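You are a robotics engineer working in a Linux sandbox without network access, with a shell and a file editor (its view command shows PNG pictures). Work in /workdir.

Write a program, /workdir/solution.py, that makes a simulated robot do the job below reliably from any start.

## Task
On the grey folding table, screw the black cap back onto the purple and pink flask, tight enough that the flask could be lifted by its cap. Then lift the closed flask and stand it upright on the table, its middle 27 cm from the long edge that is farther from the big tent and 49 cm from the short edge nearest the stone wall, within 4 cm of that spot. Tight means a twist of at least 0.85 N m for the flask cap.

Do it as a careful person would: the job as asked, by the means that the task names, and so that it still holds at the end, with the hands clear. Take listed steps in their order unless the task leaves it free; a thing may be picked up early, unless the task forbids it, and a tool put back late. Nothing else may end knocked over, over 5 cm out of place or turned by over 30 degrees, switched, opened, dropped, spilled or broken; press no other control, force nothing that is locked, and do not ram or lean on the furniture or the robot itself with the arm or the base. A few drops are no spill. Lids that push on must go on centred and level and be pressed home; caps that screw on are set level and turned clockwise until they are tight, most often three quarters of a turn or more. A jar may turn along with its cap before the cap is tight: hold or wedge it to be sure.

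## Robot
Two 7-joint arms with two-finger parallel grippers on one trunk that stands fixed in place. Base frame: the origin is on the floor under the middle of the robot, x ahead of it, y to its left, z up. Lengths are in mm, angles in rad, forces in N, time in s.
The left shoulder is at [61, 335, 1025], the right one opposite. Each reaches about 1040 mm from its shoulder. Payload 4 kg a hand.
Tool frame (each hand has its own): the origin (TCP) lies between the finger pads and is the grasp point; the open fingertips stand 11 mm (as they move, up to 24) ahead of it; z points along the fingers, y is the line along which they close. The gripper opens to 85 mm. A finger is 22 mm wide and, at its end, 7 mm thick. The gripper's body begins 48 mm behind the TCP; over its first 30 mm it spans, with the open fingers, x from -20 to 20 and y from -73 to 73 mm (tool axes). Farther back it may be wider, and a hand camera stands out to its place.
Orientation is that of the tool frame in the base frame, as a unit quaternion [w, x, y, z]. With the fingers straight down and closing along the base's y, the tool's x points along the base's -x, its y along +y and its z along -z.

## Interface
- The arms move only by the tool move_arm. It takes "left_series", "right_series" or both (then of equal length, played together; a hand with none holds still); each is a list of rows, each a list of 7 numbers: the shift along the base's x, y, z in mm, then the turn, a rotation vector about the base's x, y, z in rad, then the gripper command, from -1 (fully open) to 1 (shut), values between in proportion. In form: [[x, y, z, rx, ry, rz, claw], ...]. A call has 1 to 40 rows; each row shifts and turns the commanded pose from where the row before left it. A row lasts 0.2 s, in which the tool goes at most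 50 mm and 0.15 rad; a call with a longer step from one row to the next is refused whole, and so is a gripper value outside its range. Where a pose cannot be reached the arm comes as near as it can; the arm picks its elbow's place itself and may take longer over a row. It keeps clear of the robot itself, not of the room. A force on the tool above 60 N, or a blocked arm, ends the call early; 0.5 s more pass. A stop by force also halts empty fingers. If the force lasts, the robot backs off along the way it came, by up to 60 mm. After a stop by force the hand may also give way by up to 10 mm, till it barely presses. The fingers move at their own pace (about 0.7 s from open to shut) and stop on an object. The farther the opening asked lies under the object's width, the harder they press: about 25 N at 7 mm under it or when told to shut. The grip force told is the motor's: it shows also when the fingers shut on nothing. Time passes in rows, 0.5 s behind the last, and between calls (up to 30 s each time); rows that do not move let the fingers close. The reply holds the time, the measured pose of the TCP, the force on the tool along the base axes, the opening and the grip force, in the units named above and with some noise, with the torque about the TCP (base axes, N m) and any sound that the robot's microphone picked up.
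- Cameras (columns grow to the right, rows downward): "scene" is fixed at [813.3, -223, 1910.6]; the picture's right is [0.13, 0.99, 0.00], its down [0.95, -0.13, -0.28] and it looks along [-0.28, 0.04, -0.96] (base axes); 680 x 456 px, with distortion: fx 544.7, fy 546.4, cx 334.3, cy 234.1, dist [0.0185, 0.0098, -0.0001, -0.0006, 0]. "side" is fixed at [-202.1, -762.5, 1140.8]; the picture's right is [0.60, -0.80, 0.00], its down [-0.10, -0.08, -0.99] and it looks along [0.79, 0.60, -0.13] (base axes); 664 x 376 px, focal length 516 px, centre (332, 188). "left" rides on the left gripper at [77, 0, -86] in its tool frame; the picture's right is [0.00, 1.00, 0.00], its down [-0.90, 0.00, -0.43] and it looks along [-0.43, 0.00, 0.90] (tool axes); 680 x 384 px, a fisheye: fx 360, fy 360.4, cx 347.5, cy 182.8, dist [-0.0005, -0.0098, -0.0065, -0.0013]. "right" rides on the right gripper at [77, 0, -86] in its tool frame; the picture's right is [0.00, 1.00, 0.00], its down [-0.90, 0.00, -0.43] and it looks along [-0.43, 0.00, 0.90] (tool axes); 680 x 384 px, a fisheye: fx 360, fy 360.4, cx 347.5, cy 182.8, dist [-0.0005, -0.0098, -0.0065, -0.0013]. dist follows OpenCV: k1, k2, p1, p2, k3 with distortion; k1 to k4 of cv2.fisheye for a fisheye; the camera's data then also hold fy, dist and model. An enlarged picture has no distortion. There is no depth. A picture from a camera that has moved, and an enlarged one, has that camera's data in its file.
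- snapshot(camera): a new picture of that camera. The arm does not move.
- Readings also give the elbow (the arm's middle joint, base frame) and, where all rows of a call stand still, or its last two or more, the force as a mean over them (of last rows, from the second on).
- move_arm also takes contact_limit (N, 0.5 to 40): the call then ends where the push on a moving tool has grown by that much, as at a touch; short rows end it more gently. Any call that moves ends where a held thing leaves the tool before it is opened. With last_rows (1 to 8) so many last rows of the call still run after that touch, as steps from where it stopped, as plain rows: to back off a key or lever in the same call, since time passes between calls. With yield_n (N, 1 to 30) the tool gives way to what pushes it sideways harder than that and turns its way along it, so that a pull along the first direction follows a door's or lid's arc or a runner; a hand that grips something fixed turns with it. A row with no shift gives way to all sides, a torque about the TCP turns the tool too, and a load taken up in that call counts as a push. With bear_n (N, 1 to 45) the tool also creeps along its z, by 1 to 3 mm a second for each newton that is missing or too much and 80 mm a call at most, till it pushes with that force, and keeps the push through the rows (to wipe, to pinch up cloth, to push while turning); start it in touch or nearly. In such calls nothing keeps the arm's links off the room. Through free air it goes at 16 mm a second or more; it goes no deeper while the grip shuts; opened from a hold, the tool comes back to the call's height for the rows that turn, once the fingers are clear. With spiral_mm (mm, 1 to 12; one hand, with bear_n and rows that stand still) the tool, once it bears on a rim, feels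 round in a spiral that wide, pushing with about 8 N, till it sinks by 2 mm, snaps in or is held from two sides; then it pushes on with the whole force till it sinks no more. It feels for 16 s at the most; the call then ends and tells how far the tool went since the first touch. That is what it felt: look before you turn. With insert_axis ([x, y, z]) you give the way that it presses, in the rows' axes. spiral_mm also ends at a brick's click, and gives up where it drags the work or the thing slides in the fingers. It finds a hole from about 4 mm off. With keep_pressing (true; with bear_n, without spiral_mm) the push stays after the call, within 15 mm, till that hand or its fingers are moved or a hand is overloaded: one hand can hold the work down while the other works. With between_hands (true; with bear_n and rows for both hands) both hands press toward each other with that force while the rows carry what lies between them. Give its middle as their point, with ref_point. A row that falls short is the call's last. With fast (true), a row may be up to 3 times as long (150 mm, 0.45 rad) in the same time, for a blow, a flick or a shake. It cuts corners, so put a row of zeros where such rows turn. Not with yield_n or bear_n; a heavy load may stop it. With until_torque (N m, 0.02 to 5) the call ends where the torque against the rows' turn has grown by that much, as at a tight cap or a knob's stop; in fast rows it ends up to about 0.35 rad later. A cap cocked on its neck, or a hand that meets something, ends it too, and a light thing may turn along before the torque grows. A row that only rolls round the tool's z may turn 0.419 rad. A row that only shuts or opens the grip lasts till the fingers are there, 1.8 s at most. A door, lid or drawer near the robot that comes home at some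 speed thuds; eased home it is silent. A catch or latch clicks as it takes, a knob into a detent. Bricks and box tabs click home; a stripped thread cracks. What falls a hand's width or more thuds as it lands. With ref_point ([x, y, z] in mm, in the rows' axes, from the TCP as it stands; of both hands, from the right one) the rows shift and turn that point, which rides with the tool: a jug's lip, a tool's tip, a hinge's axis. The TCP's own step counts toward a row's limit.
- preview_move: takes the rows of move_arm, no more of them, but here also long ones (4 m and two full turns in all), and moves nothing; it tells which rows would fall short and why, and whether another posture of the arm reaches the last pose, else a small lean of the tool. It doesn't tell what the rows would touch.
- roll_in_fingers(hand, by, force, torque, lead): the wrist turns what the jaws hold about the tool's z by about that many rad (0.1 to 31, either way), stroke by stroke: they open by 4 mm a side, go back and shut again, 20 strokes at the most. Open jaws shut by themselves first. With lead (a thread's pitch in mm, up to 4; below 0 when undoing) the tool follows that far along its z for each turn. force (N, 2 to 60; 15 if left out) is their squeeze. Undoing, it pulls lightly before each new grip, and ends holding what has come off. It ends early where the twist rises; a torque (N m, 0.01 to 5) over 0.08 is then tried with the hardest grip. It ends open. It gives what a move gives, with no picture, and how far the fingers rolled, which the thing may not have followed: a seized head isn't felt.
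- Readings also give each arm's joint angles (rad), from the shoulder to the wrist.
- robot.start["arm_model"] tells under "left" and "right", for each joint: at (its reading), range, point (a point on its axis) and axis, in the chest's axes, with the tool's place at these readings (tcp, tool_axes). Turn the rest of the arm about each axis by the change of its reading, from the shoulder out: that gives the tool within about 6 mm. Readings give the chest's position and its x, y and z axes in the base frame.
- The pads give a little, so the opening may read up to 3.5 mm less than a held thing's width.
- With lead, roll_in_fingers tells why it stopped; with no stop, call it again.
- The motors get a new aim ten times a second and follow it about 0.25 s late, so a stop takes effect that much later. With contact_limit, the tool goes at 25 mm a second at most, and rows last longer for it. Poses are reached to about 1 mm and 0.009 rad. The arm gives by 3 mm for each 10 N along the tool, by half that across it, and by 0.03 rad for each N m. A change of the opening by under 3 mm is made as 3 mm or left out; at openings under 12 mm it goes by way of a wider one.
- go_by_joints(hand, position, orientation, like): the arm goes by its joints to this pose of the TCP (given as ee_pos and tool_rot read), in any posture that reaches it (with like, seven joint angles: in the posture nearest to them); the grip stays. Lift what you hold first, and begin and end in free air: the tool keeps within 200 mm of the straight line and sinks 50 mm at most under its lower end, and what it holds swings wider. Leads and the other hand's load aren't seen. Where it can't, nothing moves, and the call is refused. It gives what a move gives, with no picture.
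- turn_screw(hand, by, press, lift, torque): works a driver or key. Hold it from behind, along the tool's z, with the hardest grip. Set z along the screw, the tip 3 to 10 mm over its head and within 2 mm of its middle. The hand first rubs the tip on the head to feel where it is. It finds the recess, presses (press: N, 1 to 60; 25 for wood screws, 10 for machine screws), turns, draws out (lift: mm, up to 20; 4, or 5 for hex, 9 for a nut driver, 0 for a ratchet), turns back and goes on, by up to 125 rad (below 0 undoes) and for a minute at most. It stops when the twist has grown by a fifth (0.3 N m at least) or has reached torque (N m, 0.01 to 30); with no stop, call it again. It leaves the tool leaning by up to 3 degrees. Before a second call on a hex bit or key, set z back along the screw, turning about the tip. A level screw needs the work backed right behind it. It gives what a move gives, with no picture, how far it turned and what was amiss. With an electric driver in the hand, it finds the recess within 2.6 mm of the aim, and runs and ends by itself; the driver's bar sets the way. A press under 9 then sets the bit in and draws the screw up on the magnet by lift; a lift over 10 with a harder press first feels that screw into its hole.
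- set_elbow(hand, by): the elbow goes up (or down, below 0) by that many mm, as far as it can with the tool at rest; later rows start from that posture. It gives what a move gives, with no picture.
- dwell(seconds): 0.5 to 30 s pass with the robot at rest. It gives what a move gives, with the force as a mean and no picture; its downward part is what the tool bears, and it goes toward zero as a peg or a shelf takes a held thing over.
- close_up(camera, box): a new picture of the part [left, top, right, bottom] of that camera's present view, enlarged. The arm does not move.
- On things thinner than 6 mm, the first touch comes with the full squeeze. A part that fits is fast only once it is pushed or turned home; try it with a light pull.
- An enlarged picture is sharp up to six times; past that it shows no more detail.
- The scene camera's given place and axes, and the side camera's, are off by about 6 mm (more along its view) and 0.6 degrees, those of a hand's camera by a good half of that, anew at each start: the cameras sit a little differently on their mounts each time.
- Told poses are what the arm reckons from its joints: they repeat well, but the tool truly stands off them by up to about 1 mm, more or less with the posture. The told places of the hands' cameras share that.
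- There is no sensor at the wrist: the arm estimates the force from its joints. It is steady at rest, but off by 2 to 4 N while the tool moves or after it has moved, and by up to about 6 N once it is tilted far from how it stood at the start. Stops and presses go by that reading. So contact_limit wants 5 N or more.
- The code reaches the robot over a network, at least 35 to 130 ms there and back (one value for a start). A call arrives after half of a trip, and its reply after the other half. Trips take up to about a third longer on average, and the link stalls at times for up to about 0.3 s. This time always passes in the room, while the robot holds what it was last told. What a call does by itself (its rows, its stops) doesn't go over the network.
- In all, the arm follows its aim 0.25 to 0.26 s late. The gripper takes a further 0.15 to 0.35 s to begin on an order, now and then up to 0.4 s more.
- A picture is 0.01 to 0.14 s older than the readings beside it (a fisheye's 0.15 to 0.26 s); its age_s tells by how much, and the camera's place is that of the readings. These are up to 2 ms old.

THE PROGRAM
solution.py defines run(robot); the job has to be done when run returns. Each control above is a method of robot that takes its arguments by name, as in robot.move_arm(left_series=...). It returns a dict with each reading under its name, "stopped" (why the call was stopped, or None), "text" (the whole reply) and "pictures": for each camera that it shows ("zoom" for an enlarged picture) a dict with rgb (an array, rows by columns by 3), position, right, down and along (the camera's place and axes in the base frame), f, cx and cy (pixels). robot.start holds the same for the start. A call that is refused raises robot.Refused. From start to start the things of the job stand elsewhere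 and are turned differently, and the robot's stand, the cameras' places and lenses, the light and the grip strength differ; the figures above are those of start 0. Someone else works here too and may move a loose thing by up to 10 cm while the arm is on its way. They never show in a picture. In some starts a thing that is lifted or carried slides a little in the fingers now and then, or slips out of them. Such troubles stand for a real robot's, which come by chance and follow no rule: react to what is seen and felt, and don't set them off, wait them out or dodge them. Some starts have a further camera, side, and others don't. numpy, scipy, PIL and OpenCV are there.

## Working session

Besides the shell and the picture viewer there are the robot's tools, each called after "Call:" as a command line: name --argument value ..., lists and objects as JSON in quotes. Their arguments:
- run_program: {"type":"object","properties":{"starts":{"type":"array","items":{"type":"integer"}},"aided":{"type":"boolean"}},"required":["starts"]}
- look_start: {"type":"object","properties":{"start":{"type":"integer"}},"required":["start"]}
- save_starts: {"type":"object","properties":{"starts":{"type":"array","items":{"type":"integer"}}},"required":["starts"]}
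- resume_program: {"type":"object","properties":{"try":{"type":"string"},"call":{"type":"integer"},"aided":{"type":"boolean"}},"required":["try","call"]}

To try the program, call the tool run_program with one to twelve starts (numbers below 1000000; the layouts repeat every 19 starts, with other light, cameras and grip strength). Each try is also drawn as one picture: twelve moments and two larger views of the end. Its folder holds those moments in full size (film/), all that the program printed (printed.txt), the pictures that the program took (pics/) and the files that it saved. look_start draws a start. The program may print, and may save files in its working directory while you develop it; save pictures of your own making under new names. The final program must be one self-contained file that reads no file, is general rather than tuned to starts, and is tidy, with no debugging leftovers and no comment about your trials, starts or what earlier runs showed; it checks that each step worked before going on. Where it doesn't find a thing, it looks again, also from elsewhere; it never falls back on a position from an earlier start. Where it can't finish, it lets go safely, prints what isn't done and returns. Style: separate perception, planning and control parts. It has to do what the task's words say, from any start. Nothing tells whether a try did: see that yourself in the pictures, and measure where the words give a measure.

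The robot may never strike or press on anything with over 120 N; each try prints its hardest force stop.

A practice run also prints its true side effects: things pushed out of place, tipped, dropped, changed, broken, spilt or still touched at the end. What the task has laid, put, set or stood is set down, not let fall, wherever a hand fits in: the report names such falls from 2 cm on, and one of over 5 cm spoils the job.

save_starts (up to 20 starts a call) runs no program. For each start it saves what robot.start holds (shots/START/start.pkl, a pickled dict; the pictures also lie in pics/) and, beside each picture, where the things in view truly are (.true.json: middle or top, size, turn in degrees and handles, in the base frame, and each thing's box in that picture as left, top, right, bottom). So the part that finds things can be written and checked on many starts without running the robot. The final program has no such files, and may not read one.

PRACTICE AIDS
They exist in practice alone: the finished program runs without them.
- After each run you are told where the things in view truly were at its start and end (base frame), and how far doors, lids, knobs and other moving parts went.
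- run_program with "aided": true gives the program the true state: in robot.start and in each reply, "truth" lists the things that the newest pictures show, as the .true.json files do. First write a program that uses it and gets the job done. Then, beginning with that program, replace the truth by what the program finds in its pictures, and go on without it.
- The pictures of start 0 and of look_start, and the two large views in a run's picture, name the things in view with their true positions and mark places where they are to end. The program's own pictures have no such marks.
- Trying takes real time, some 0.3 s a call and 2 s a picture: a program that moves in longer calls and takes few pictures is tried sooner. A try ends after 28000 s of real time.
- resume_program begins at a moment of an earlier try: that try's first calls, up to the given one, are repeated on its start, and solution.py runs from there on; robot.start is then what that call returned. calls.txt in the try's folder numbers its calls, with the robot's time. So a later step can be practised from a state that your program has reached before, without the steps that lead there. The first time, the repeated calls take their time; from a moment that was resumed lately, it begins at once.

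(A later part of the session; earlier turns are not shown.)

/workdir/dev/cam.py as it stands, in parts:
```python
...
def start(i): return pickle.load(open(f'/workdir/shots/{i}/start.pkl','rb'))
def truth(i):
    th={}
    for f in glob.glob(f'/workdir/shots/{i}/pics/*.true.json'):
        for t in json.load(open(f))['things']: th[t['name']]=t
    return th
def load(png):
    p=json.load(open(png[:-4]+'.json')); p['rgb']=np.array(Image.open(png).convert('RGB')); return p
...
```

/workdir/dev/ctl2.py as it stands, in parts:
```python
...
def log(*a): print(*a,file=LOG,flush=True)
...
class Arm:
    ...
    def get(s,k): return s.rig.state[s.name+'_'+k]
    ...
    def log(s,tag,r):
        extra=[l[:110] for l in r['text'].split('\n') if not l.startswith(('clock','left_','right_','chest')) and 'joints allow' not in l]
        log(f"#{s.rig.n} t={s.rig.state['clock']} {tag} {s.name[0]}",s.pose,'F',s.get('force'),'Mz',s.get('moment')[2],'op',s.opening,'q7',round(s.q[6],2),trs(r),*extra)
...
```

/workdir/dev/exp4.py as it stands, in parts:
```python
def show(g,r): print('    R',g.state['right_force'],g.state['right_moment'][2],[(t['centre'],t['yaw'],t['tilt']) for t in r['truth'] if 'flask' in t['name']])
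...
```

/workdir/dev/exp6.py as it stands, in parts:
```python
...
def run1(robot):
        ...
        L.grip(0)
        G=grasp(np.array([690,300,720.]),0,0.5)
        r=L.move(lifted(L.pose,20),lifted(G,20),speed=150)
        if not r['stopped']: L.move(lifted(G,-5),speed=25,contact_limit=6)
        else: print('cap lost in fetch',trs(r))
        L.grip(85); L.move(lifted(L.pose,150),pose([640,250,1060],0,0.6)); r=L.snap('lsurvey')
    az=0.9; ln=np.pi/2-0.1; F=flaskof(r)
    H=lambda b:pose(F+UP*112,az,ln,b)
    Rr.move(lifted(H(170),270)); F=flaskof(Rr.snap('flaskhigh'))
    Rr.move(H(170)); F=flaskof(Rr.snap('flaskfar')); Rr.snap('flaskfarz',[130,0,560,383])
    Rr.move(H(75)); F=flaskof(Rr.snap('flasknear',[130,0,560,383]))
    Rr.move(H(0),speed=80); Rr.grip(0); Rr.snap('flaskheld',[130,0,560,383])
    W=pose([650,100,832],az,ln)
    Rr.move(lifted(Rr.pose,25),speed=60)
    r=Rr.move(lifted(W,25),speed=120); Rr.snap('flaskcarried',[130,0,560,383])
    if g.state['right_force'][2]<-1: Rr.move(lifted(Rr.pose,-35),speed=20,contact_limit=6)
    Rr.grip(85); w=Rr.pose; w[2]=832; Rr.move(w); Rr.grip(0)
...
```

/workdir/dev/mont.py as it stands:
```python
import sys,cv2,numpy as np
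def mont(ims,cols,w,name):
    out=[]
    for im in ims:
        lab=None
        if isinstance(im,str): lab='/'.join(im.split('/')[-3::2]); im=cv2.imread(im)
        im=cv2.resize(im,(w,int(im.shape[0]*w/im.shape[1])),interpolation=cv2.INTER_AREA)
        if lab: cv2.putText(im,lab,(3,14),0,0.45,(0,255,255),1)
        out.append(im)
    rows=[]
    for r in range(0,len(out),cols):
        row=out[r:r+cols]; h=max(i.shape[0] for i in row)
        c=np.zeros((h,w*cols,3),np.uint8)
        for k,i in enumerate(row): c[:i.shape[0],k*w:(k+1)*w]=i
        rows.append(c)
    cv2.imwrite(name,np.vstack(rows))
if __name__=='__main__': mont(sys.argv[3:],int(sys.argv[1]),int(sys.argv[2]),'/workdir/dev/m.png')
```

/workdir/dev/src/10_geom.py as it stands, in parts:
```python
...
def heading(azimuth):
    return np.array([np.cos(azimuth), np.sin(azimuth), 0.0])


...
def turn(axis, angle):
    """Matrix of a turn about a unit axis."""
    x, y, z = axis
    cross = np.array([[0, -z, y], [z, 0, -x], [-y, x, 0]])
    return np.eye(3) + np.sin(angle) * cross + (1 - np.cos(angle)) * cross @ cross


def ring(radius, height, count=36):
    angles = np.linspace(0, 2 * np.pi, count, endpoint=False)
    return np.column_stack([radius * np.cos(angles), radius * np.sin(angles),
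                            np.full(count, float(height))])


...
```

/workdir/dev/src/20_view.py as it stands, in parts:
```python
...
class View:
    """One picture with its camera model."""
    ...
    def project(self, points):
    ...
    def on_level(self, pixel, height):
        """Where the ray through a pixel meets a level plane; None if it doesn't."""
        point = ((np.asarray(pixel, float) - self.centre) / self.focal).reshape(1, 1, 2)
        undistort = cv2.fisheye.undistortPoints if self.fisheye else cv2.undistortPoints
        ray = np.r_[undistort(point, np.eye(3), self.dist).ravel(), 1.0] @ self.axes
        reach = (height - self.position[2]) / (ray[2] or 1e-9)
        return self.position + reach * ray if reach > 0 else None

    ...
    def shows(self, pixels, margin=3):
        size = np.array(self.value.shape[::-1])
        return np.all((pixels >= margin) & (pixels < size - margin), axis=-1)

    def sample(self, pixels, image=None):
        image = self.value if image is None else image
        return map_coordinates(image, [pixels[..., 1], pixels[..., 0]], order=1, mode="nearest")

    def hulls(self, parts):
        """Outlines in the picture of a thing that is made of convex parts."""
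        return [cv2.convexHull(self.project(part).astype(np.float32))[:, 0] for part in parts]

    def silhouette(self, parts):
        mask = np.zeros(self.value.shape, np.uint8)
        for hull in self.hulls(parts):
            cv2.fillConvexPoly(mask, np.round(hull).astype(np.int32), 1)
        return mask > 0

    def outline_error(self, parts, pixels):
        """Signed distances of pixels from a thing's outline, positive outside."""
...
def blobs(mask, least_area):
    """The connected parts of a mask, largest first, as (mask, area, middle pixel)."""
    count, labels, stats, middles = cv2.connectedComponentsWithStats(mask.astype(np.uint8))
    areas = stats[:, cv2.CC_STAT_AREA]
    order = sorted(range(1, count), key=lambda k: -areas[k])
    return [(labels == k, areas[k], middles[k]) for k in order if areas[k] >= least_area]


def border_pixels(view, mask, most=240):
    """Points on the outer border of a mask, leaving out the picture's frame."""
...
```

View /workdir/dev/m.png

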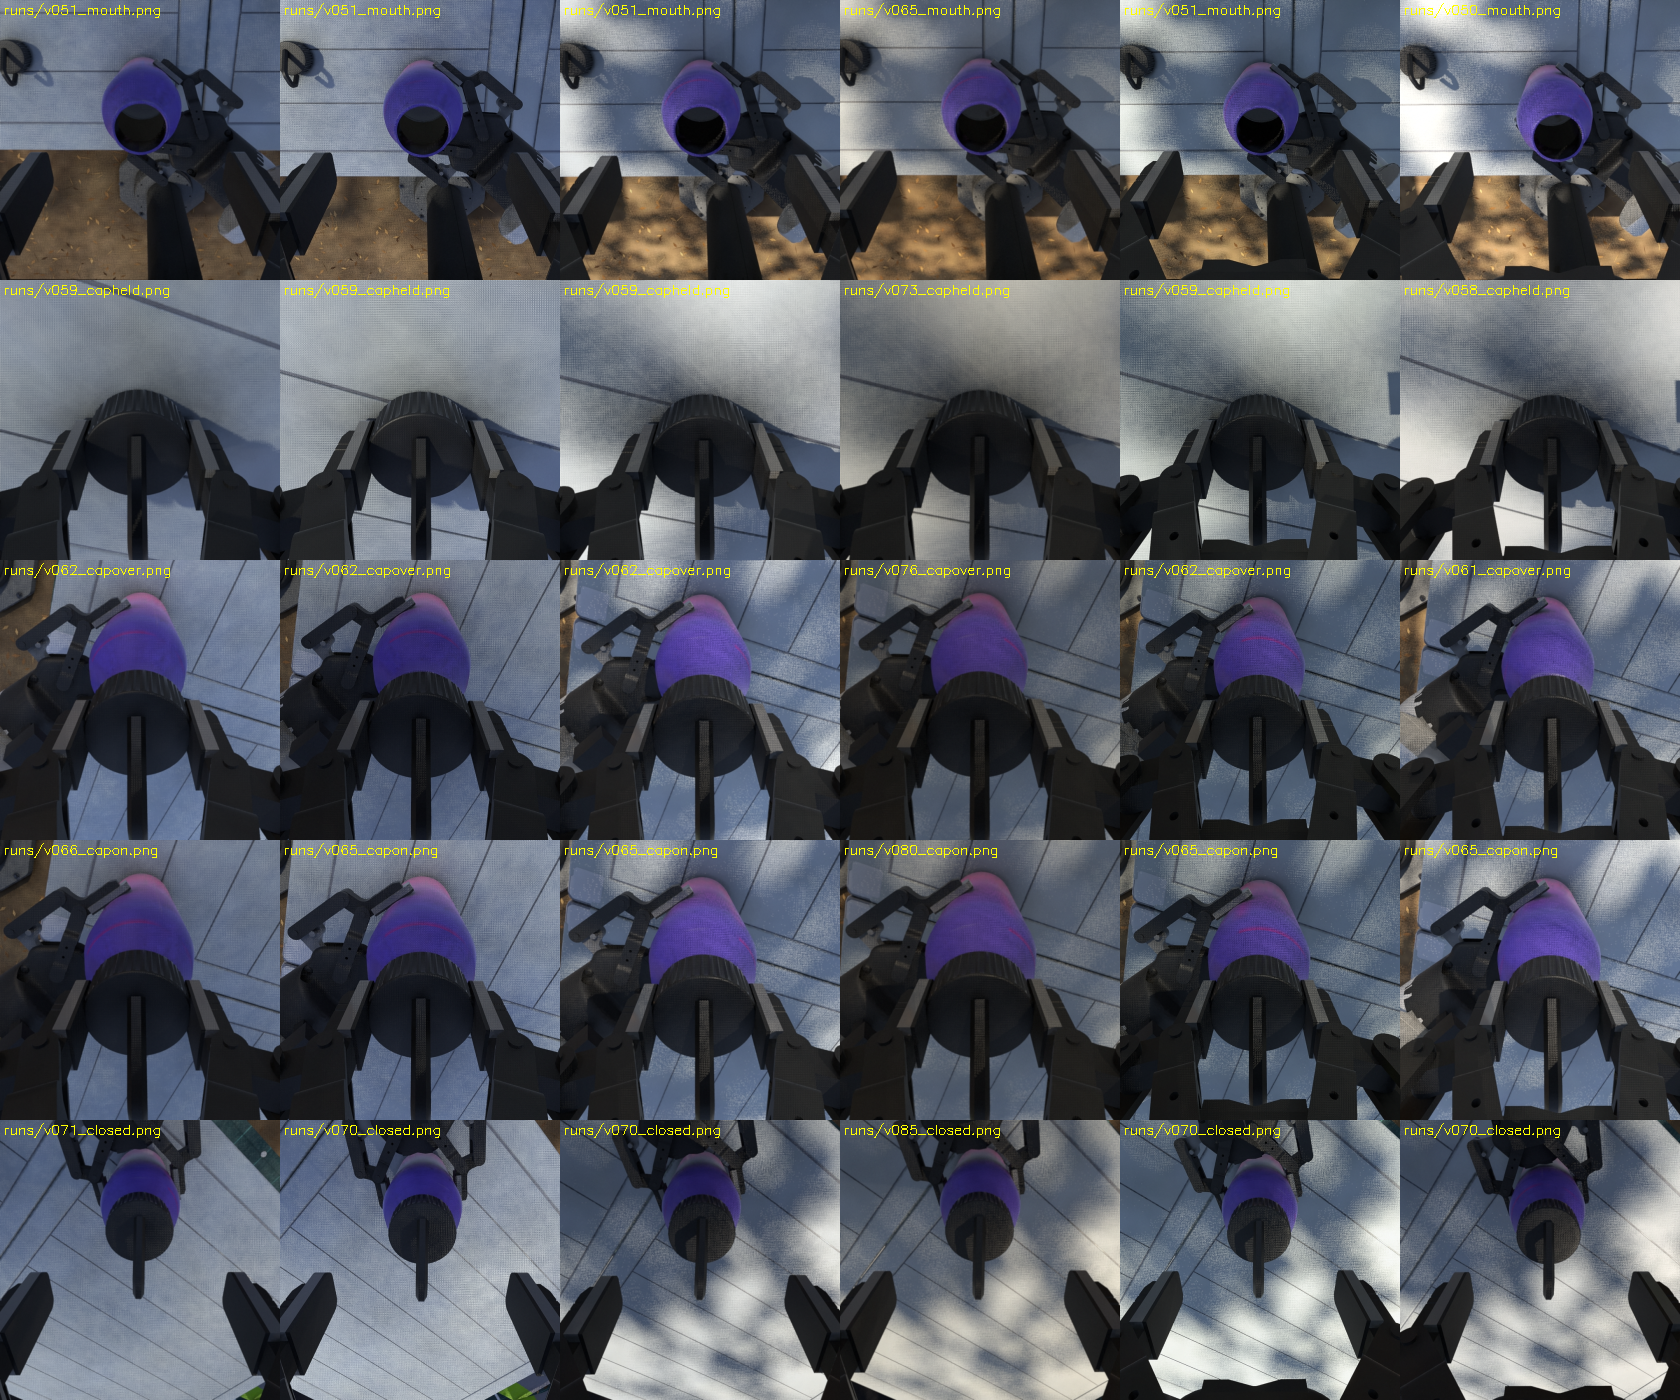

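```bash
cd /workdir/dev; cat t2.py | head -50; python - <<'E'
from cam import *
np.set_printoptions(precision=2,suppress=True,linewidth=170)
for i in range(19):
    s=start(i); t=truth(i)
    print(i,s['left_ee_pos'],s['left_tool_rot'],s['right_ee_pos'],s['right_tool_rot'],t['drinking flask']['centre'][:2],t['flask cap']['centre'][:2], list(s['pictures']))
E
grep -h -i "preview" -A3 exp[1-5].py ctl.py | head -30; grep -rh "fall short" ../runs/*/printed.txt ../runs/*/log.txt | head
```

```text
from lib import *
from mont import mont
def fparts(prof,c): 
    return [np.vstack([ring(*prof[i]),ring(*prof[i+1])])+c for i in range(len(prof)-1)]
def mag(v):
    f=cv2.GaussianBlur(v.rgb.astype(np.float32),(0,0),1.0); m=(f[...,0]+f[...,2])/2
    return (m-f[...,1])/(m+10)
data=[]
for run in RUNS:
    if run.endswith('t6'): continue
    for tag in ['flasknear','flaskfarz']:
        v,p=cview(pics(run,tag)[0]); c=np.array(tru(p,'drinking flask')['centre']); c[2]=720
        b=blobs(cv2.morphologyEx((mag(v)>0.2).astype(np.uint8),cv2.MORPH_OPEN,np.ones((3,3))),500)[0][0]
        data.append((v,c,border_pixels(v,b,150),p))
def prof(x): return [(x[0],0),(x[1],x[2]),(x[1],x[3]),(x[4],x[5]),(x[6],x[7]),(x[6],217)]
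x0=[33,37,8,168,35,182,21,195]
def res(x):
    return np.concatenate([v.outline_error(fparts(prof(x[:8]),c+np.r_[x[8+2*i:10+2*i],0]),px) for i,(v,c,px,p) in enumerate(data[:12])]+[x[8:]*2])
r=least_squares(res,np.r_[x0,np.zeros(24)],loss='cauchy',f_scale=1.5,diff_step=1e-3,x_scale=1,max_nfev=15,jac=lambda x:np.column_stack([(res(x+0.05*e)-r0)/0.05 for r0 in [res(x)] for e in np.eye(len(x))]))
print(r.x[:8]); P=prof(r.x[:8]); ims=[]
for v,c,px,p in data:
    g=lambda x:v.outline_error(fparts(P,c+x),px)
    s=least_squares(g,np.zeros(3),loss='cauchy',f_scale=1.5,jac=lambda x:np.column_stack([(g(x+0.05*e)-g(x))/0.05 for e in np.eye(3)]))
    R=np.array(p['rot']); print(np.array([s.x@R[:,2],s.x@R[:,1],s.x[2]]),np.mean(np.abs(s.fun)<2).round(2),end=' | ')
    ims.append(draw(v,fparts(P,c+s.x),px))
mont(ims[0:8:2],4,400,'m.png')
{'stopped': None, 'text': 'right hand would fall short: row 2 (row 2: joint 4 at its end (1 is at the shoulder); short by 0.0 mm and 0.227 rad; another posture of the arm reaches the last pose)', 'right hand would fall short': 'row 2 (row 2: joint 4 at its end (1 is at the shoulder); short by 0.0 mm and 0.227 rad; another posture of the arm reaches the last pose)', 'truth': [{'name': 'drinking flask', 'centre': [733.0, -288.0, 828.0], 'size': [76.0, 74.0, 217.0], 'yaw': 122.0, 'tilt': 0, 'foot_top_z': [720.0, 937.0]}, {'name': 'grey folding table', 'top': [877.0, 1.0, 720.0], 'size': [720.0, 1280.0], 'yaw': -180.0}, {'name': 'flask cap', 'centre': [721.0, 0.0, 747.0], 'size': [69.0, 50.0, 55.0], 'yaw': 180.0, 'tilt': 0, 'foot_top_z': [720.0, 775.0]}, {'name': 'grey folding table', 'centre': [877.0, 1.0, 359.0], 'size': [800.0, 1376.0, 723.0], 'yaw': -180.0, 'tilt': 0, 'foot_top_z': [-3.0, 720.0]}], 'pictures': {}}Traceback (most recent call last):
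  File "<stdin>", line 5, in <module>
KeyError: 'flask cap'
```

```bash
cd /workdir/dev; python - <<'E'
from cam import *
np.set_printoptions(precision=2,suppress=True,linewidth=170)
for i in range(19):
    s=start(i); t=truth(i)
    print(i,s['left_ee_pos'],s['right_ee_pos'],s['right_tool_rot'],t['drinking flask']['centre'][:2],t.get('flask cap',{}).get('centre'), list(s['pictures']))
E
grep -rh "fall short" ../runs/*/printed.txt | grep -v truth | head -5;  grep -rh "'text'" ../runs/*/printed.txt | cut -c1-400| head; grep -h "spiral" ../runs/*/log.txt | cut -c100-400 | head
```

```text
0 [444.5, 117.6, 1083.1] [277.8, -599.4, 1110.9] [0.001, 0.0, 1.0, -0.001] [733.0, -288.0] None ['scene', 'right', 'left', 'side']
1 [402.5, 220.9, 1159.6] [433.1, -155.3, 1116.5] [0.0, 0.001, 1.0, 0.0] [600.0, -26.0] None ['scene', 'right', 'left', 'side']
2 [446.5, 108.8, 1113.9] [449.2, -306.1, 1068.6] [0.0, 0.001, 1.0, 0.0] [732.0, -251.0] None ['scene', 'right', 'left', 'side']
3 [443.4, 121.5, 1127.5] [347.9, -143.2, 1173.0] [0.001, 0.0, 1.0, 0.0] [603.0, -163.0] None ['scene', 'right', 'left', 'side']
4 [436.1, 148.3, 1127.3] [425.3, -174.8, 1095.5] [0.0, 0.001, 1.0, 0.0] [558.0, -87.0] None ['scene', 'right', 'left', 'side']
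5 [431.7, 160.0, 1125.4] [430.4, -162.6, 1085.1] [0.0, 0.001, 1.0, 0.0] [734.0, -88.0] None ['scene', 'right', 'left', 'side']
6 [405.7, 215.3, 1094.9] [366.3, -85.6, 1166.1] [0.0, 0.0, 1.0, 0.0] [545.0, -42.0] None ['scene', 'right', 'left', 'side']
7 [390.4, 243.0, 1115.7] [359.9, -109.3, 1176.0] [0.0, 0.001, 1.0, 0.0] [572.0, 29.0] None ['scene', 'right', 'left', 'side']
8 [421.8, 183.6, 1094.3] [415.7, -196.8, 1073.1] [0.0, 0.001, 1.0, 0.0] [598.0, -114.0] None ['scene', 'right', 'left', 'side']
9 [411.1, 205.6, 1146.1] [427.3, -168.8, 1081.2] [0.0, 0.0, 1.0, 0.001] [636.0, -73.0] None ['scene', 'right', 'left', 'side']
10 [352.4, 131.6, 1157.0] [405.3, -216.8, 1148.7] [0.0, 0.001, 1.0, 0.0] [667.0, -239.0] None ['scene', 'right', 'left', 'side']
11 [418.0, 191.2, 1148.9] [356.8, -120.0, 1173.6] [0.001, 0.001, 1.0, 0.0] [845.0, -59.0] None ['scene', 'right', 'left', 'side']
12 [421.8, 183.7, 1111.8] [412.2, -204.3, 1133.2] [0.001, 0.0, 1.0, 0.0] [751.0, -203.0] None ['scene', 'right', 'left', 'side']
13 [405.1, 217.8, 1169.9] [347.7, -142.5, 1175.4] [0.001, 0.0, 1.0, 0.001] [597.0, -151.0] None ['scene', 'right', 'left', 'side']
14 [414.7, 198.6, 1142.2] [416.9, -194.2, 1103.2] [0.0, 0.001, 1.0, 0.0] [881.0, -87.0] None ['scene', 'right', 'left', 'side']
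15 [433.9, 153.0, 1083.9] [421.1, -184.4, 1117.5] [0.001, 0.0, 1.0, 0.001] [678.0, -155.0] None ['scene', 'right', 'left', 'side']
16 [417.1, 193.9, 1142.4] [414.1, -199.6, 1140.8] [0.0, 0.0, 1.0, 0.0] [743.0, -144.0] None ['scene', 'right', 'left', 'side']
17 [422.3, 181.4, 1140.2] [345.2, -147.8, 1160.8] [0.0, -0.001, 1.0, 0.0] [613.0, -75.0] None ['scene', 'right', 'left', 'side']
18 [439.8, 132.8, 1122.7] [414.2, -199.5, 1154.2] [0.0, 0.0, 1.0, 0.001] [636.0, -115.0] None ['scene', 'right', 'left', 'side']
{'stopped': None, 'text': 'right hand would fall short: row 2 (row 2: joint 4 at its end (1 is at the shoulder); short by 0.0 mm and 0.227 rad; another posture of the arm reaches the last pose)', 'right hand would fall short': 'row 2 (row 2: joint 4 at its end (1 is at the shoulder); short by 0.0 mm and 0.227 rad; another posture of the arm reaches the last pose)', 'truth': [{'name': 'drinking fla
[650.0, 101.0, 829.0], -139.0, 0), ([653.0, 92.0, 950.0], -70.0, 0)] the left tool went since the first touch: [-1.7, -1.2, -14.0] stopped in row 3 (left hand): it sank and bears again, or is held from two sides; the commanded pose is now th
-2.17 [([650.0, 100.0, 829.0], -115.0, 0), ([654.0, 91.0, 950.0], -70.0, 0)] the left tool went since the first touch: [0.1, 1.9, -14.1] stopped in row 3 (left hand): it sank and bears again, or is held from two sides; the commanded pose is now th
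([645.0, 92.0, 829.0], 6.0, 0), ([649.0, 83.0, 950.0], -71.0, 0)] the left tool went since the first touch: [0.6, 1.1, -13.7] stopped in row 3 (left hand): it sank and bears again, or is held from two sides; the commanded pose is now th
9 [([556.0, -31.0, 832.0], -31.0, 9), ([592.0, 40.0, 994.0], -68.0, 10)] the left tool went since the first touch: [1.3, 9.9, -3.7] stops so far: 3, the hardest at 83 N
[644.0, 93.0, 829.0], -26.0, 0), ([647.0, 84.0, 950.0], -72.0, 0)] the left tool went since the first touch: [0.4, -0.5, -13.9] stopped in row 3 (left hand): it sank and bears again, or is held from two sides; the commanded pose is now th
.06 [([650.0, 100.0, 829.0], 125.0, 0), ([653.0, 91.0, 950.0], -71.0, 0)] the left tool went since the first touch: [0.2, 0.2, -14.5] stopped in row 3 (left hand): it sank and bears again, or is held from two sides; the commanded pose is now th
```

```bash
cd /workdir/dev/src; cat > 00_head.py <<'E'
"""Screw the black cap onto the flask, then stand the flask on its spot on the table.

The right hand holds and carries the flask from the side; the left hand fetches the
cap and turns it from above. Lengths are in mm and angles in rad, in the base frame.
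"""
from dataclasses import dataclass
from itertools import product

import cv2
import numpy as np
from scipy.ndimage import map_coordinates
from scipy.optimize import least_squares
from scipy.spatial.transform import Rotation

# The task
FROM_LONG_EDGE = 270
FROM_SHORT_EDGE = 490
SPOT_TOLERANCE = 40
TIGHT_TWIST = 0.85

# Sizes of the things. Profiles are lists of (radius, height).
TABLE_HEIGHT = 720.0
TABLE_SIZE = np.array([800.0, 1376.0])
FLASK_PROFILE = [(33, 0), (37.3, 15), (37.3, 165), (33.2, 185), (20.9, 196), (20.9, 217)]
FLASK_RADIUS = 37.3
FLASK_HEIGHT = 217.0
MOUTH_RADIUS = 19.5
CAP_RADIUS = 25.0
CAP_HEIGHT = 21.0
CAP_LOOP = [(-13, 19), (23, 52), (35, 49), (41, 41), (23, 18)]
CAP_SINKS = 14.0
THREAD_PITCH = 4.0

# The gripper, in tool axes
FULL_OPENING = 85.0
CAMERA_PLACE = np.array([77.0, 0.0, -86.0])
CAMERA_AIM = np.array([-0.43, 0.0, 0.903])
UP = np.array([0.0, 0.0, 1.0])


E
cat > 21_fingers.py <<'E'
def fit(residuals, start, loss="cauchy", scale=1.5):
    """Robust least squares over parameters that are all about millimetres."""
    def slopes(x):
        base = residuals(x)
        return np.column_stack([(residuals(x + 0.1 * e) - base) / 0.1 for e in np.eye(len(x))])

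    return least_squares(residuals, start, slopes, loss=loss, f_scale=scale, max_nfev=20,
                         xtol=1e-4, ftol=1e-3)


def edge_shift(view, outline, side, reach):
    """Shift that lays an outline on the edge of a dark thing, and the edge's contrast."""
    along = np.gradient(outline, axis=0)
    outward = side * along[:, ::-1] * [-1, 1] / np.linalg.norm(along, axis=1)[:, None]
    step = max(1.2, reach / 15) * outward
    offsets = np.linspace(-reach, reach, 41)
    shifts = np.stack(np.meshgrid(offsets, offsets), -1).reshape(-1, 1, 2)
    outside, inside = view.sample(outline + shifts + step), view.sample(outline + shifts - step)
    contrast = np.tanh(2 * (outside - inside) / np.percentile(view.value, 60)).mean(axis=1)
    return shifts[np.argmax(contrast), 0], contrast.max()


# ---- The hand cameras' mounts ---------------------------------------------------------

def pad_outline(side, opening):
    """Points along the outline of an open finger pad, as the hand's camera sees it."""
    corners = np.array([(11, 6.5, -8), (11, 6.5, 8), (9.5, 6.5, 10.2), (9.5, 0, 10.2), (7, 0, 11),
                        (-7, 0, 11), (-9.8, 0, 9.8), (-11, 0, 7), (-11, 0, -22)])
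    corners = (corners + [0, opening / 2, 0]) * [1, side, 1]
    length = np.r_[0, np.cumsum(np.linalg.norm(np.diff(corners, axis=0), axis=1))]
    steps = np.arange(0, length[-1], 1.0)
    return np.column_stack([np.interp(steps, length, column) for column in corners.T])


def remounted(view, axes, mount):
    """A hand camera's view, with the shift (tool axes) and roll of its mount put in."""
    moved = copy(view)
    moved.position = view.position + axes @ mount[:3]
    moved.axes = view.axes @ turn(axes @ CAMERA_AIM, mount[3]).T
    return moved


def measure_mount(view, tcp, axes, opening):
    """How far a hand's camera sits from its told place; None if the pads don't stand out."""
    pads = np.array([tcp + pad_outline(side, opening) @ axes.T for side in (-1, 1)])

    def outlines(mount):
        return remounted(view, axes, mount).project(pads)

    mount = np.zeros(4)
    for reach in (45, 12, 4):
        seen = outlines(mount)
        found = [edge_shift(view, line, side, reach) for line, side in zip(seen, (-1, 1))]
        aim = seen.mean(axis=1) + [shift for shift, _ in found]
        mount = least_squares(lambda m: np.ravel(outlines(m).mean(axis=1) - aim), mount,
                              x_scale=[1, 1, 1, 0.01]).x
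    sound = min(contrast for _, contrast in found) > 0.25 and abs(mount[3]) < 0.03
    return mount if sound else None


E
sed -i 's/^from dataclasses import dataclass/from copy import copy\nfrom dataclasses import dataclass/' 00_head.py
cat > 22_table.py <<'E'
# ---- The table ------------------------------------------------------------------------

@dataclass
class Table:
    """The tent stands beyond the table as the robot sees it, the stone wall to its left."""
    corner: np.ndarray
    yaw: float

    def point(self, from_near_edge, from_left_edge):
        return (self.corner + from_near_edge * heading(self.yaw)
                + from_left_edge * heading(self.yaw - np.pi / 2))

    def margin(self, points):
        """How far points lie inside the edges of the top."""
        inside = (points - self.corner) @ np.column_stack([heading(self.yaw),
                                                           heading(self.yaw - np.pi / 2)])
        return np.minimum(inside, TABLE_SIZE - inside).min(axis=-1)


def table_grid(step):
    """Points at the height of the table top, all over the space before the robot."""
    x, y = np.meshgrid(np.arange(200, 1600, step), np.arange(-1100, 1100, step), indexing="ij")
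    return np.stack([x, y, np.full(x.shape, TABLE_HEIGHT)], -1)


def find_table(views):
    """Fits the top's rectangle to the steps in brightness round it; None if they are weak."""
    step = 4.0
    grid = table_grid(step)
    rises = np.zeros(grid.shape)
    for view in views:
        pixels = view.project(grid)
        grey = view.sample(pixels, np.log(cv2.medianBlur(view.rgb.min(axis=2), 5) + 15.0))
        slope = np.stack(np.gradient(cv2.GaussianBlur(grey, (0, 0), 1.0)), -1)
        slope /= np.linalg.norm(slope, axis=-1, keepdims=True) + 0.1
        rises[..., :2] += slope * view.shows(pixels)[..., None]
    points, rises = grid.reshape(-1, 3), rises.reshape(-1, 3)

    def opposite_edges(azimuth, width):
        inward = heading(azimuth)
        offsets = points @ inward / step
        first = np.floor(offsets.min())
        profile = np.bincount(np.round(offsets - first).astype(int), rises @ inward) * step
        profile = np.convolve(profile, [0.25, 0.5, 0.25], "same")
        apart = round(width / step)
        score = profile[:-apart] - profile[apart:]
        best = np.argmax(score)
        return score[best], profile[best], (first + best) * step * inward

    yaw = max(np.arange(-0.4, 0.4, 0.01), key=lambda a: opposite_edges(a, TABLE_SIZE[0])[0])
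    _, near_strength, near = opposite_edges(yaw, TABLE_SIZE[0])
    _, left_strength, left = opposite_edges(yaw - np.pi / 2, TABLE_SIZE[1])
    DEBUG['table'] = near_strength, left_strength
    if min(near_strength, left_strength) < 100:
        return None
    return Table(near + left + TABLE_HEIGHT * UP, yaw)


E
cat > 23_flask.py <<'E'
# ---- The flask ------------------------------------------------------------------------

FLASK_PARTS = [np.vstack([ring(*low), ring(*high)])
               for low, high in zip(FLASK_PROFILE, FLASK_PROFILE[1:])]


def purple_mask(view):
    red, green, blue = np.moveaxis(cv2.GaussianBlur(view.rgb.astype(np.float32), (0, 0), 1), -1, 0)
    both = (red + blue) / 2
    mask = (both - green) / (both + 10) > 0.2
    return cv2.morphologyEx(mask.astype(np.uint8), cv2.MORPH_OPEN, np.ones((3, 3))) > 0


def find_flask(view):
    """The middle of the foot of the flask, if the view shows it standing on the table."""
    found = blobs(purple_mask(view), 300)
    guess = view.on_level(found[0][2], TABLE_HEIGHT + FLASK_HEIGHT / 2) if found else None
    if guess is None:
        return None
    mask = np.any([blob for blob, area, _ in found if area > 0.1 * found[0][1]], axis=0)
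    pixels = border_pixels(view, mask)

    def parts(place):
        return [part + np.r_[place, TABLE_HEIGHT] for part in FLASK_PARTS]

    def residuals(place):
        error = view.outline_error(parts(place), pixels)
        return np.where(error > 0, error, 0.5 * error)

    place = fit(residuals, fit(residuals, guess[:2], scale=8).x, scale=1).x
    foot = np.r_[place, TABLE_HEIGHT]
    shape = view.silhouette(parts(place))
    shared = np.sum(shape & mask)
    DEBUG['flask'] = np.array([shared / mask.sum(), shared / max(1, shape.sum()), np.mean(np.abs(residuals(place)) < 2)])
    sound = shared > 0.9 * mask.sum() and shared > 0.6 * shape.sum()
    return foot if sound else None


def find_mouth(view, foot):
    """The middle of the open mouth, seen from close above; None if it doesn't show."""
    middle = foot + FLASK_HEIGHT * UP
    purple = purple_mask(view)
    radii = np.arange(8, 32, 0.1)
    for _ in range(3):
        spokes = view.project(middle + ring(1, 0, 72)[:, None] * radii[:, None])
        on_rim = view.sample(spokes, purple.astype(np.float32)) > 0.5
        met = on_rim.any(axis=1) & ~on_rim[:, 0]
        if met.sum() < 36:
            return None
        edge = middle + (ring(1, 0, 72) * radii[on_rim.argmax(axis=1)][:, None])[met]
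        circle = fit(lambda c: np.linalg.norm(edge[:, :2] - c[:2], axis=1) - c[2],
                     np.r_[middle[:2], MOUTH_RADIUS], scale=0.3)
        middle = np.r_[circle.x[:2], middle[2]]
    DEBUG['mouth'] = circle.x[2], np.sum(np.abs(circle.fun) < 0.7), met.sum()
    sound = abs(circle.x[2] - MOUTH_RADIUS) < 1.5 and np.sum(np.abs(circle.fun) < 0.7) > 36
    return middle if sound else None


E
cd ..; cat > lib.py <<'E'
import glob,json,sys,numpy as np,cv2,pickle,os
DEBUG={}
for f in sorted(glob.glob('/workdir/dev/src/[0123]*.py')): exec(compile(open(f).read(),f,'exec'))
np.set_printoptions(precision=2,suppress=True,linewidth=170)
def loadv(png):
    p=json.load(open(png[:-4]+'.json')); p['rgb']=cv2.imread(png)[:,:,::-1].copy(); return p
def pics(run,tag): return sorted(glob.glob(f'/workdir/runs/{run}/v*_{tag}.png'))
def tru(p,name):
    l=[t for t in p['truth'] if t['name']==name]; return l[0] if l else None
RUNS=[f'011_start{s}' for s in (1,2,3,5,6,7,9,11,13,14,17,18)]
_m={}
def mount_of(run,hand):
    if (run,hand) not in _m:
        p=loadv(pics(run,hand[0]+'cal')[0]); _m[run,hand]=measure_mount(View(p),np.array(p['tcp']),np.array(p['rot']),p['opening'])
    return _m[run,hand]
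def cview(f):
    p=loadv(f); run=f.split('/')[-2]
    return remounted(View(p),np.array(p['rot']),mount_of(run,p['hand'])),p
def draw(v,parts,pix=None,crop=None,s=2):
    im=cv2.resize((255*(v.rgb[:,:,::-1]/255.)**0.7).astype(np.uint8),None,fx=s,fy=s)
    H=v.hulls(parts)
    for h in H: cv2.polylines(im,[np.round(h*s+(s-1)/2).astype(np.int32)],True,(0,255,255),1)
    if pix is not None:
        for u in pix: cv2.circle(im,tuple(np.round(u*s+(s-1)/2).astype(int)),1,(0,0,255),-1)
    a=np.vstack(H)*s; c=(a.min(0)+a.max(0))/2; r=(a.max(0)-a.min(0)).max()*0.62
    return cv2.getRectSubPix(im,(int(2*r),int(2*r)),(float(c[0]),float(c[1])))
E
cat > t4.py <<'E'
from lib import *
import time
for run in RUNS:
    vl,p=cview(pics(run,'lready')[0]); vr,_=cview(pics(run,'rready')[0]); t0=time.time()
    T=find_table([vl,vr]); c=np.array([t for t in p['truth'] if 'top' in t][0]['top'])
    print(run,T.corner-(c+[-400,688,0]),round(T.yaw,3),np.array(DEBUG['table']),round(time.time()-t0,1),end=' | ')
    T=find_table([vl]); print(T and T.corner-(c+[-400,688,0]),np.array(DEBUG['table']))
for tag in ['rready','lready','lsurvey','flaskhigh','flaskfar','flaskfarz','flasknear']:
    print(tag)
    for run in RUNS:
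        v,p=cview(pics(run,tag)[0]); DEBUG['flask']=None; f=find_flask(v); t=tru(p,'drinking flask')
        print('  ',None if f is None else (f-t['centre'])[:2].round(1),DEBUG['flask'],end='')
        if RUNS.index(run)%4==3: print()
for run in RUNS:
    v,p=cview(pics(run,'mouth')[0]); c=np.array(tru(p,'drinking flask')['centre']); c[2]=720; DEBUG['mouth']=0
    m=find_mouth(v,c+[5,-4,0]); print(run,m is not None and m-c,np.array(DEBUG['mouth']))
E
python t4.py
```

```text
011_start1 [ 1. -5.  0.] 0.0 [1130.14  850.31] 0.1 | [ 1. -9.  0.] [481.97 547.27]
011_start2 [-1. -1.  0.] 0.0 [769.92 841.73] 0.1 | [3. 3. 0.] [162.56 565.95]
011_start3 [ 3. -3.  0.] 0.0 [668.03 954.96] 0.1 | None [ 61.39 515.7 ]
011_start5 [3. 5. 0.] 0.0 [842.69 948.75] 0.1 | [3. 5. 0.] [221.49 575.65]
011_start6 [3. 1. 0.] 0.0 [767.39 870.19] 0.1 | [ 7. -3.  0.] [139.92 575.13]
011_start7 [ 3. -3.  0.] 0.0 [ 784.97 1026.8 ] 0.1 | [ 3. -3.  0.] [179.93 593.96]
011_start9 [ 3. -3.  0.] 0.0 [738.09 956.  ] 0.1 | [-5.  1.  0.] [144.17 563.47]
011_start11 [3. 3. 0.] 0.0 [ 678.3  1005.54] 0.1 | [-5.  3.  0.] [138.53 560.21]
011_start13 [-0.3 -6.2  0. ] 0.01 [680.39 590.55] 0.1 | [-1. -3.  0.] [260.19 581.16]
011_start14 [1. 1. 0.] 0.0 [1093.68  925.54] 0.1 | [ 1. -3.  0.] [450.62 565.05]
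011_start17 [-3.  3.  0.] 0.0 [1168.8   574.26] 0.1 | [ 1. -1.  0.] [514.77 564.02]
011_start18 [-1. -1.  0.] 0.0 [697.92 936.2 ] 0.1 | [-1. -1.  0.] [180.21 544.36]
rready
   [-1.1 -2.4] [1.   0.92 0.91]   [-2.7 -2. ] [1.   0.89 0.86]   [ 1.4 -0.5] [1.   0.83 0.81]   [ 0.2 -2.2] [1.   0.9  0.91]
   [-0.3 -0.5] [1.   0.94 1.  ]   [ 0.2 -2.5] [1.   0.9  0.92]   [ 0.2 -3.5] [1.   0.93 0.92]   [-0.9 -1.3] [1.   0.95 1.  ]
   [3.5 3.2] [1.   0.71 0.63]   [-1.9 -0.4] [1.   0.94 0.95]   [-1.3  5.5] [1.   0.9  0.86]   [-1.6 -1.3] [1.   0.88 0.82]
lready
   None [1.   0.29 0.68]   [-0.2  1.8] [1.   0.92 0.91]   [-1.9  1. ] [1.   0.73 0.69]   [-0.8  3.9] [1.   0.94 0.89]
   None [1.   0.46 0.52]   [1.1 1.9] [0.99 0.73 0.64]   None [1.   0.45 0.72]   [-4.4  4. ] [1.   0.95 0.94]
   [0.7 0.2] [1.   0.69 0.55]   [-0.6  0. ] [1.   0.91 0.9 ]   None [0.78 0.32 0.21]   [-2.3  2.5] [1.   0.64 0.66]
lsurvey
   [-0.2 -1.2] [0.99 0.92 0.87]   [0.4 1.7] [1.   0.97 1.  ]   [-2.1 -0.6] [1.   0.97 1.  ]   [-1.   4.8] [1.   0.95 0.96]
   None [1.   0.55 0.53]   None [0.94 0.39 0.24]   [-1.1  2.6] [1.   0.96 1.  ]   [-4.3  5. ] [1.   0.94 0.91]
   [ 1.1 -2.3] [1.   0.96 1.  ]   [-0.1  0.3] [1.   0.93 0.89]   [0.2 3.6] [1.   0.97 1.  ]   [-2.5 -0.1] [1.   0.98 1.  ]
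flaskhigh
   [-2.2 -1.4] [1.   0.9  0.86]   [-1.3 -2.4] [1.   0.92 1.  ]   [ 0.9 -0.4] [1.   0.97 1.  ]   [-0.2 -1.6] [1.   0.9  0.82]
   [-2.7 -1.1] [1.   0.94 0.85]   [-1.1 -1.7] [1.   0.93 1.  ]   [-0.5 -2.3] [1.   0.94 0.85]   [ 0.  -1.2] [1.   0.95 0.96]
   [0.2 1.3] [1.   0.92 1.  ]   [-0.9 -0.6] [1.   0.91 1.  ]   [-3.7  2.5] [1.   0.95 0.9 ]   [-1.9 -2.1] [1.   0.9  0.81]
flaskfar
   [-2.1 -2.2] [1.   0.99 0.99]   [-1.1 -1.4] [1.   0.98 1.  ]   [-1.3 -3.1] [1.   0.98 0.97]   [-0.7 -2.5] [1.   0.98 1.  ]
   [-2.4 -0.9] [1.   0.96 0.95]   [-0.3 -1. ] [0.99 0.94 0.97]   [-0.9 -2.6] [1.   0.98 1.  ]   [-2.5 -3.5] [1.   0.98 0.99]
   [ 0.6 -1.1] [1.   0.98 1.  ]   [-0.8 -1. ] [1.   0.99 1.  ]   [-2.2  0.5] [0.99 0.96 0.87]   [-1.5 -0.4] [1.   0.98 1.  ]
flaskfarz
   [-1.2 -1.6] [1.   0.99 0.97]   [-0.7 -1.2] [1.   0.98 1.  ]   [-0.3 -2.2] [0.99 0.99 0.91]   [-0.1 -2.1] [1.   0.99 0.98]
   [-1.6 -0.6] [1.   0.95 0.99]   [ 0.6 -0.8] [0.99 0.93 0.92]   [-0.6 -2.5] [1.   0.98 1.  ]   [-1.4 -2.5] [1.   0.98 0.98]
   [ 0.9 -1.4] [1.   0.99 0.98]   [-0.5 -1. ] [0.99 0.99 0.96]   [-1.3  1. ] [0.98 0.97 0.82]   [-1.4 -0.5] [1.   0.98 0.97]
flasknear
   [-0.6 -1.3] [1.   0.99 0.9 ]   [-0.1 -0.3] [1.   0.98 0.81]   [-0.4 -1.9] [1.   0.99 0.94]   [-0.1 -1.4] [1.   0.99 0.93]
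   [-1.7 -0.3] [1.   0.95 0.99]   [-0.4 -1.3] [0.99 0.99 0.79]   [-0.4 -0.8] [1.   0.97 0.82]   [-0.9 -1.9] [1.   0.98 0.95]
   [ 1.  -0.5] [1.   0.98 0.85]   [-0.2 -0.8] [0.99 0.99 0.86]   [-1.3 -0.4] [0.99 0.95 0.81]   [-0.7  0.1] [0.99 0.98 0.81]
011_start1 [ -0.55  -1.16 217.  ] [18.16 72.   72.  ]
011_start2 [  0.3   -0.26 217.  ] [18.34 69.   72.  ]
011_start3 [ -0.39  -0.61 217.  ] [18.3 71.  72. ]
011_start5 [  0.31   1.14 217.  ] [18.3 72.  72. ]
011_start6 False 0
011_start7 [  0.2    0.15 217.  ] [18.19 67.   72.  ]
011_start9 [  0.23  -0.22 217.  ] [18.19 71.   72.  ]
011_start11 [ -0.27   0.89 217.  ] [18.37 65.   72.  ]
011_start13 [  0.44  -0.4  217.  ] [18.36 70.   72.  ]
011_start14 [  0.49  -0.81 217.  ] [18.33 72.   72.  ]
011_start17 [  0.18  -0.06 217.  ] [18.35 67.   72.  ]
011_start18 [ -0.74  -0.84 217.  ] [18.27 67.   72.  ]
```

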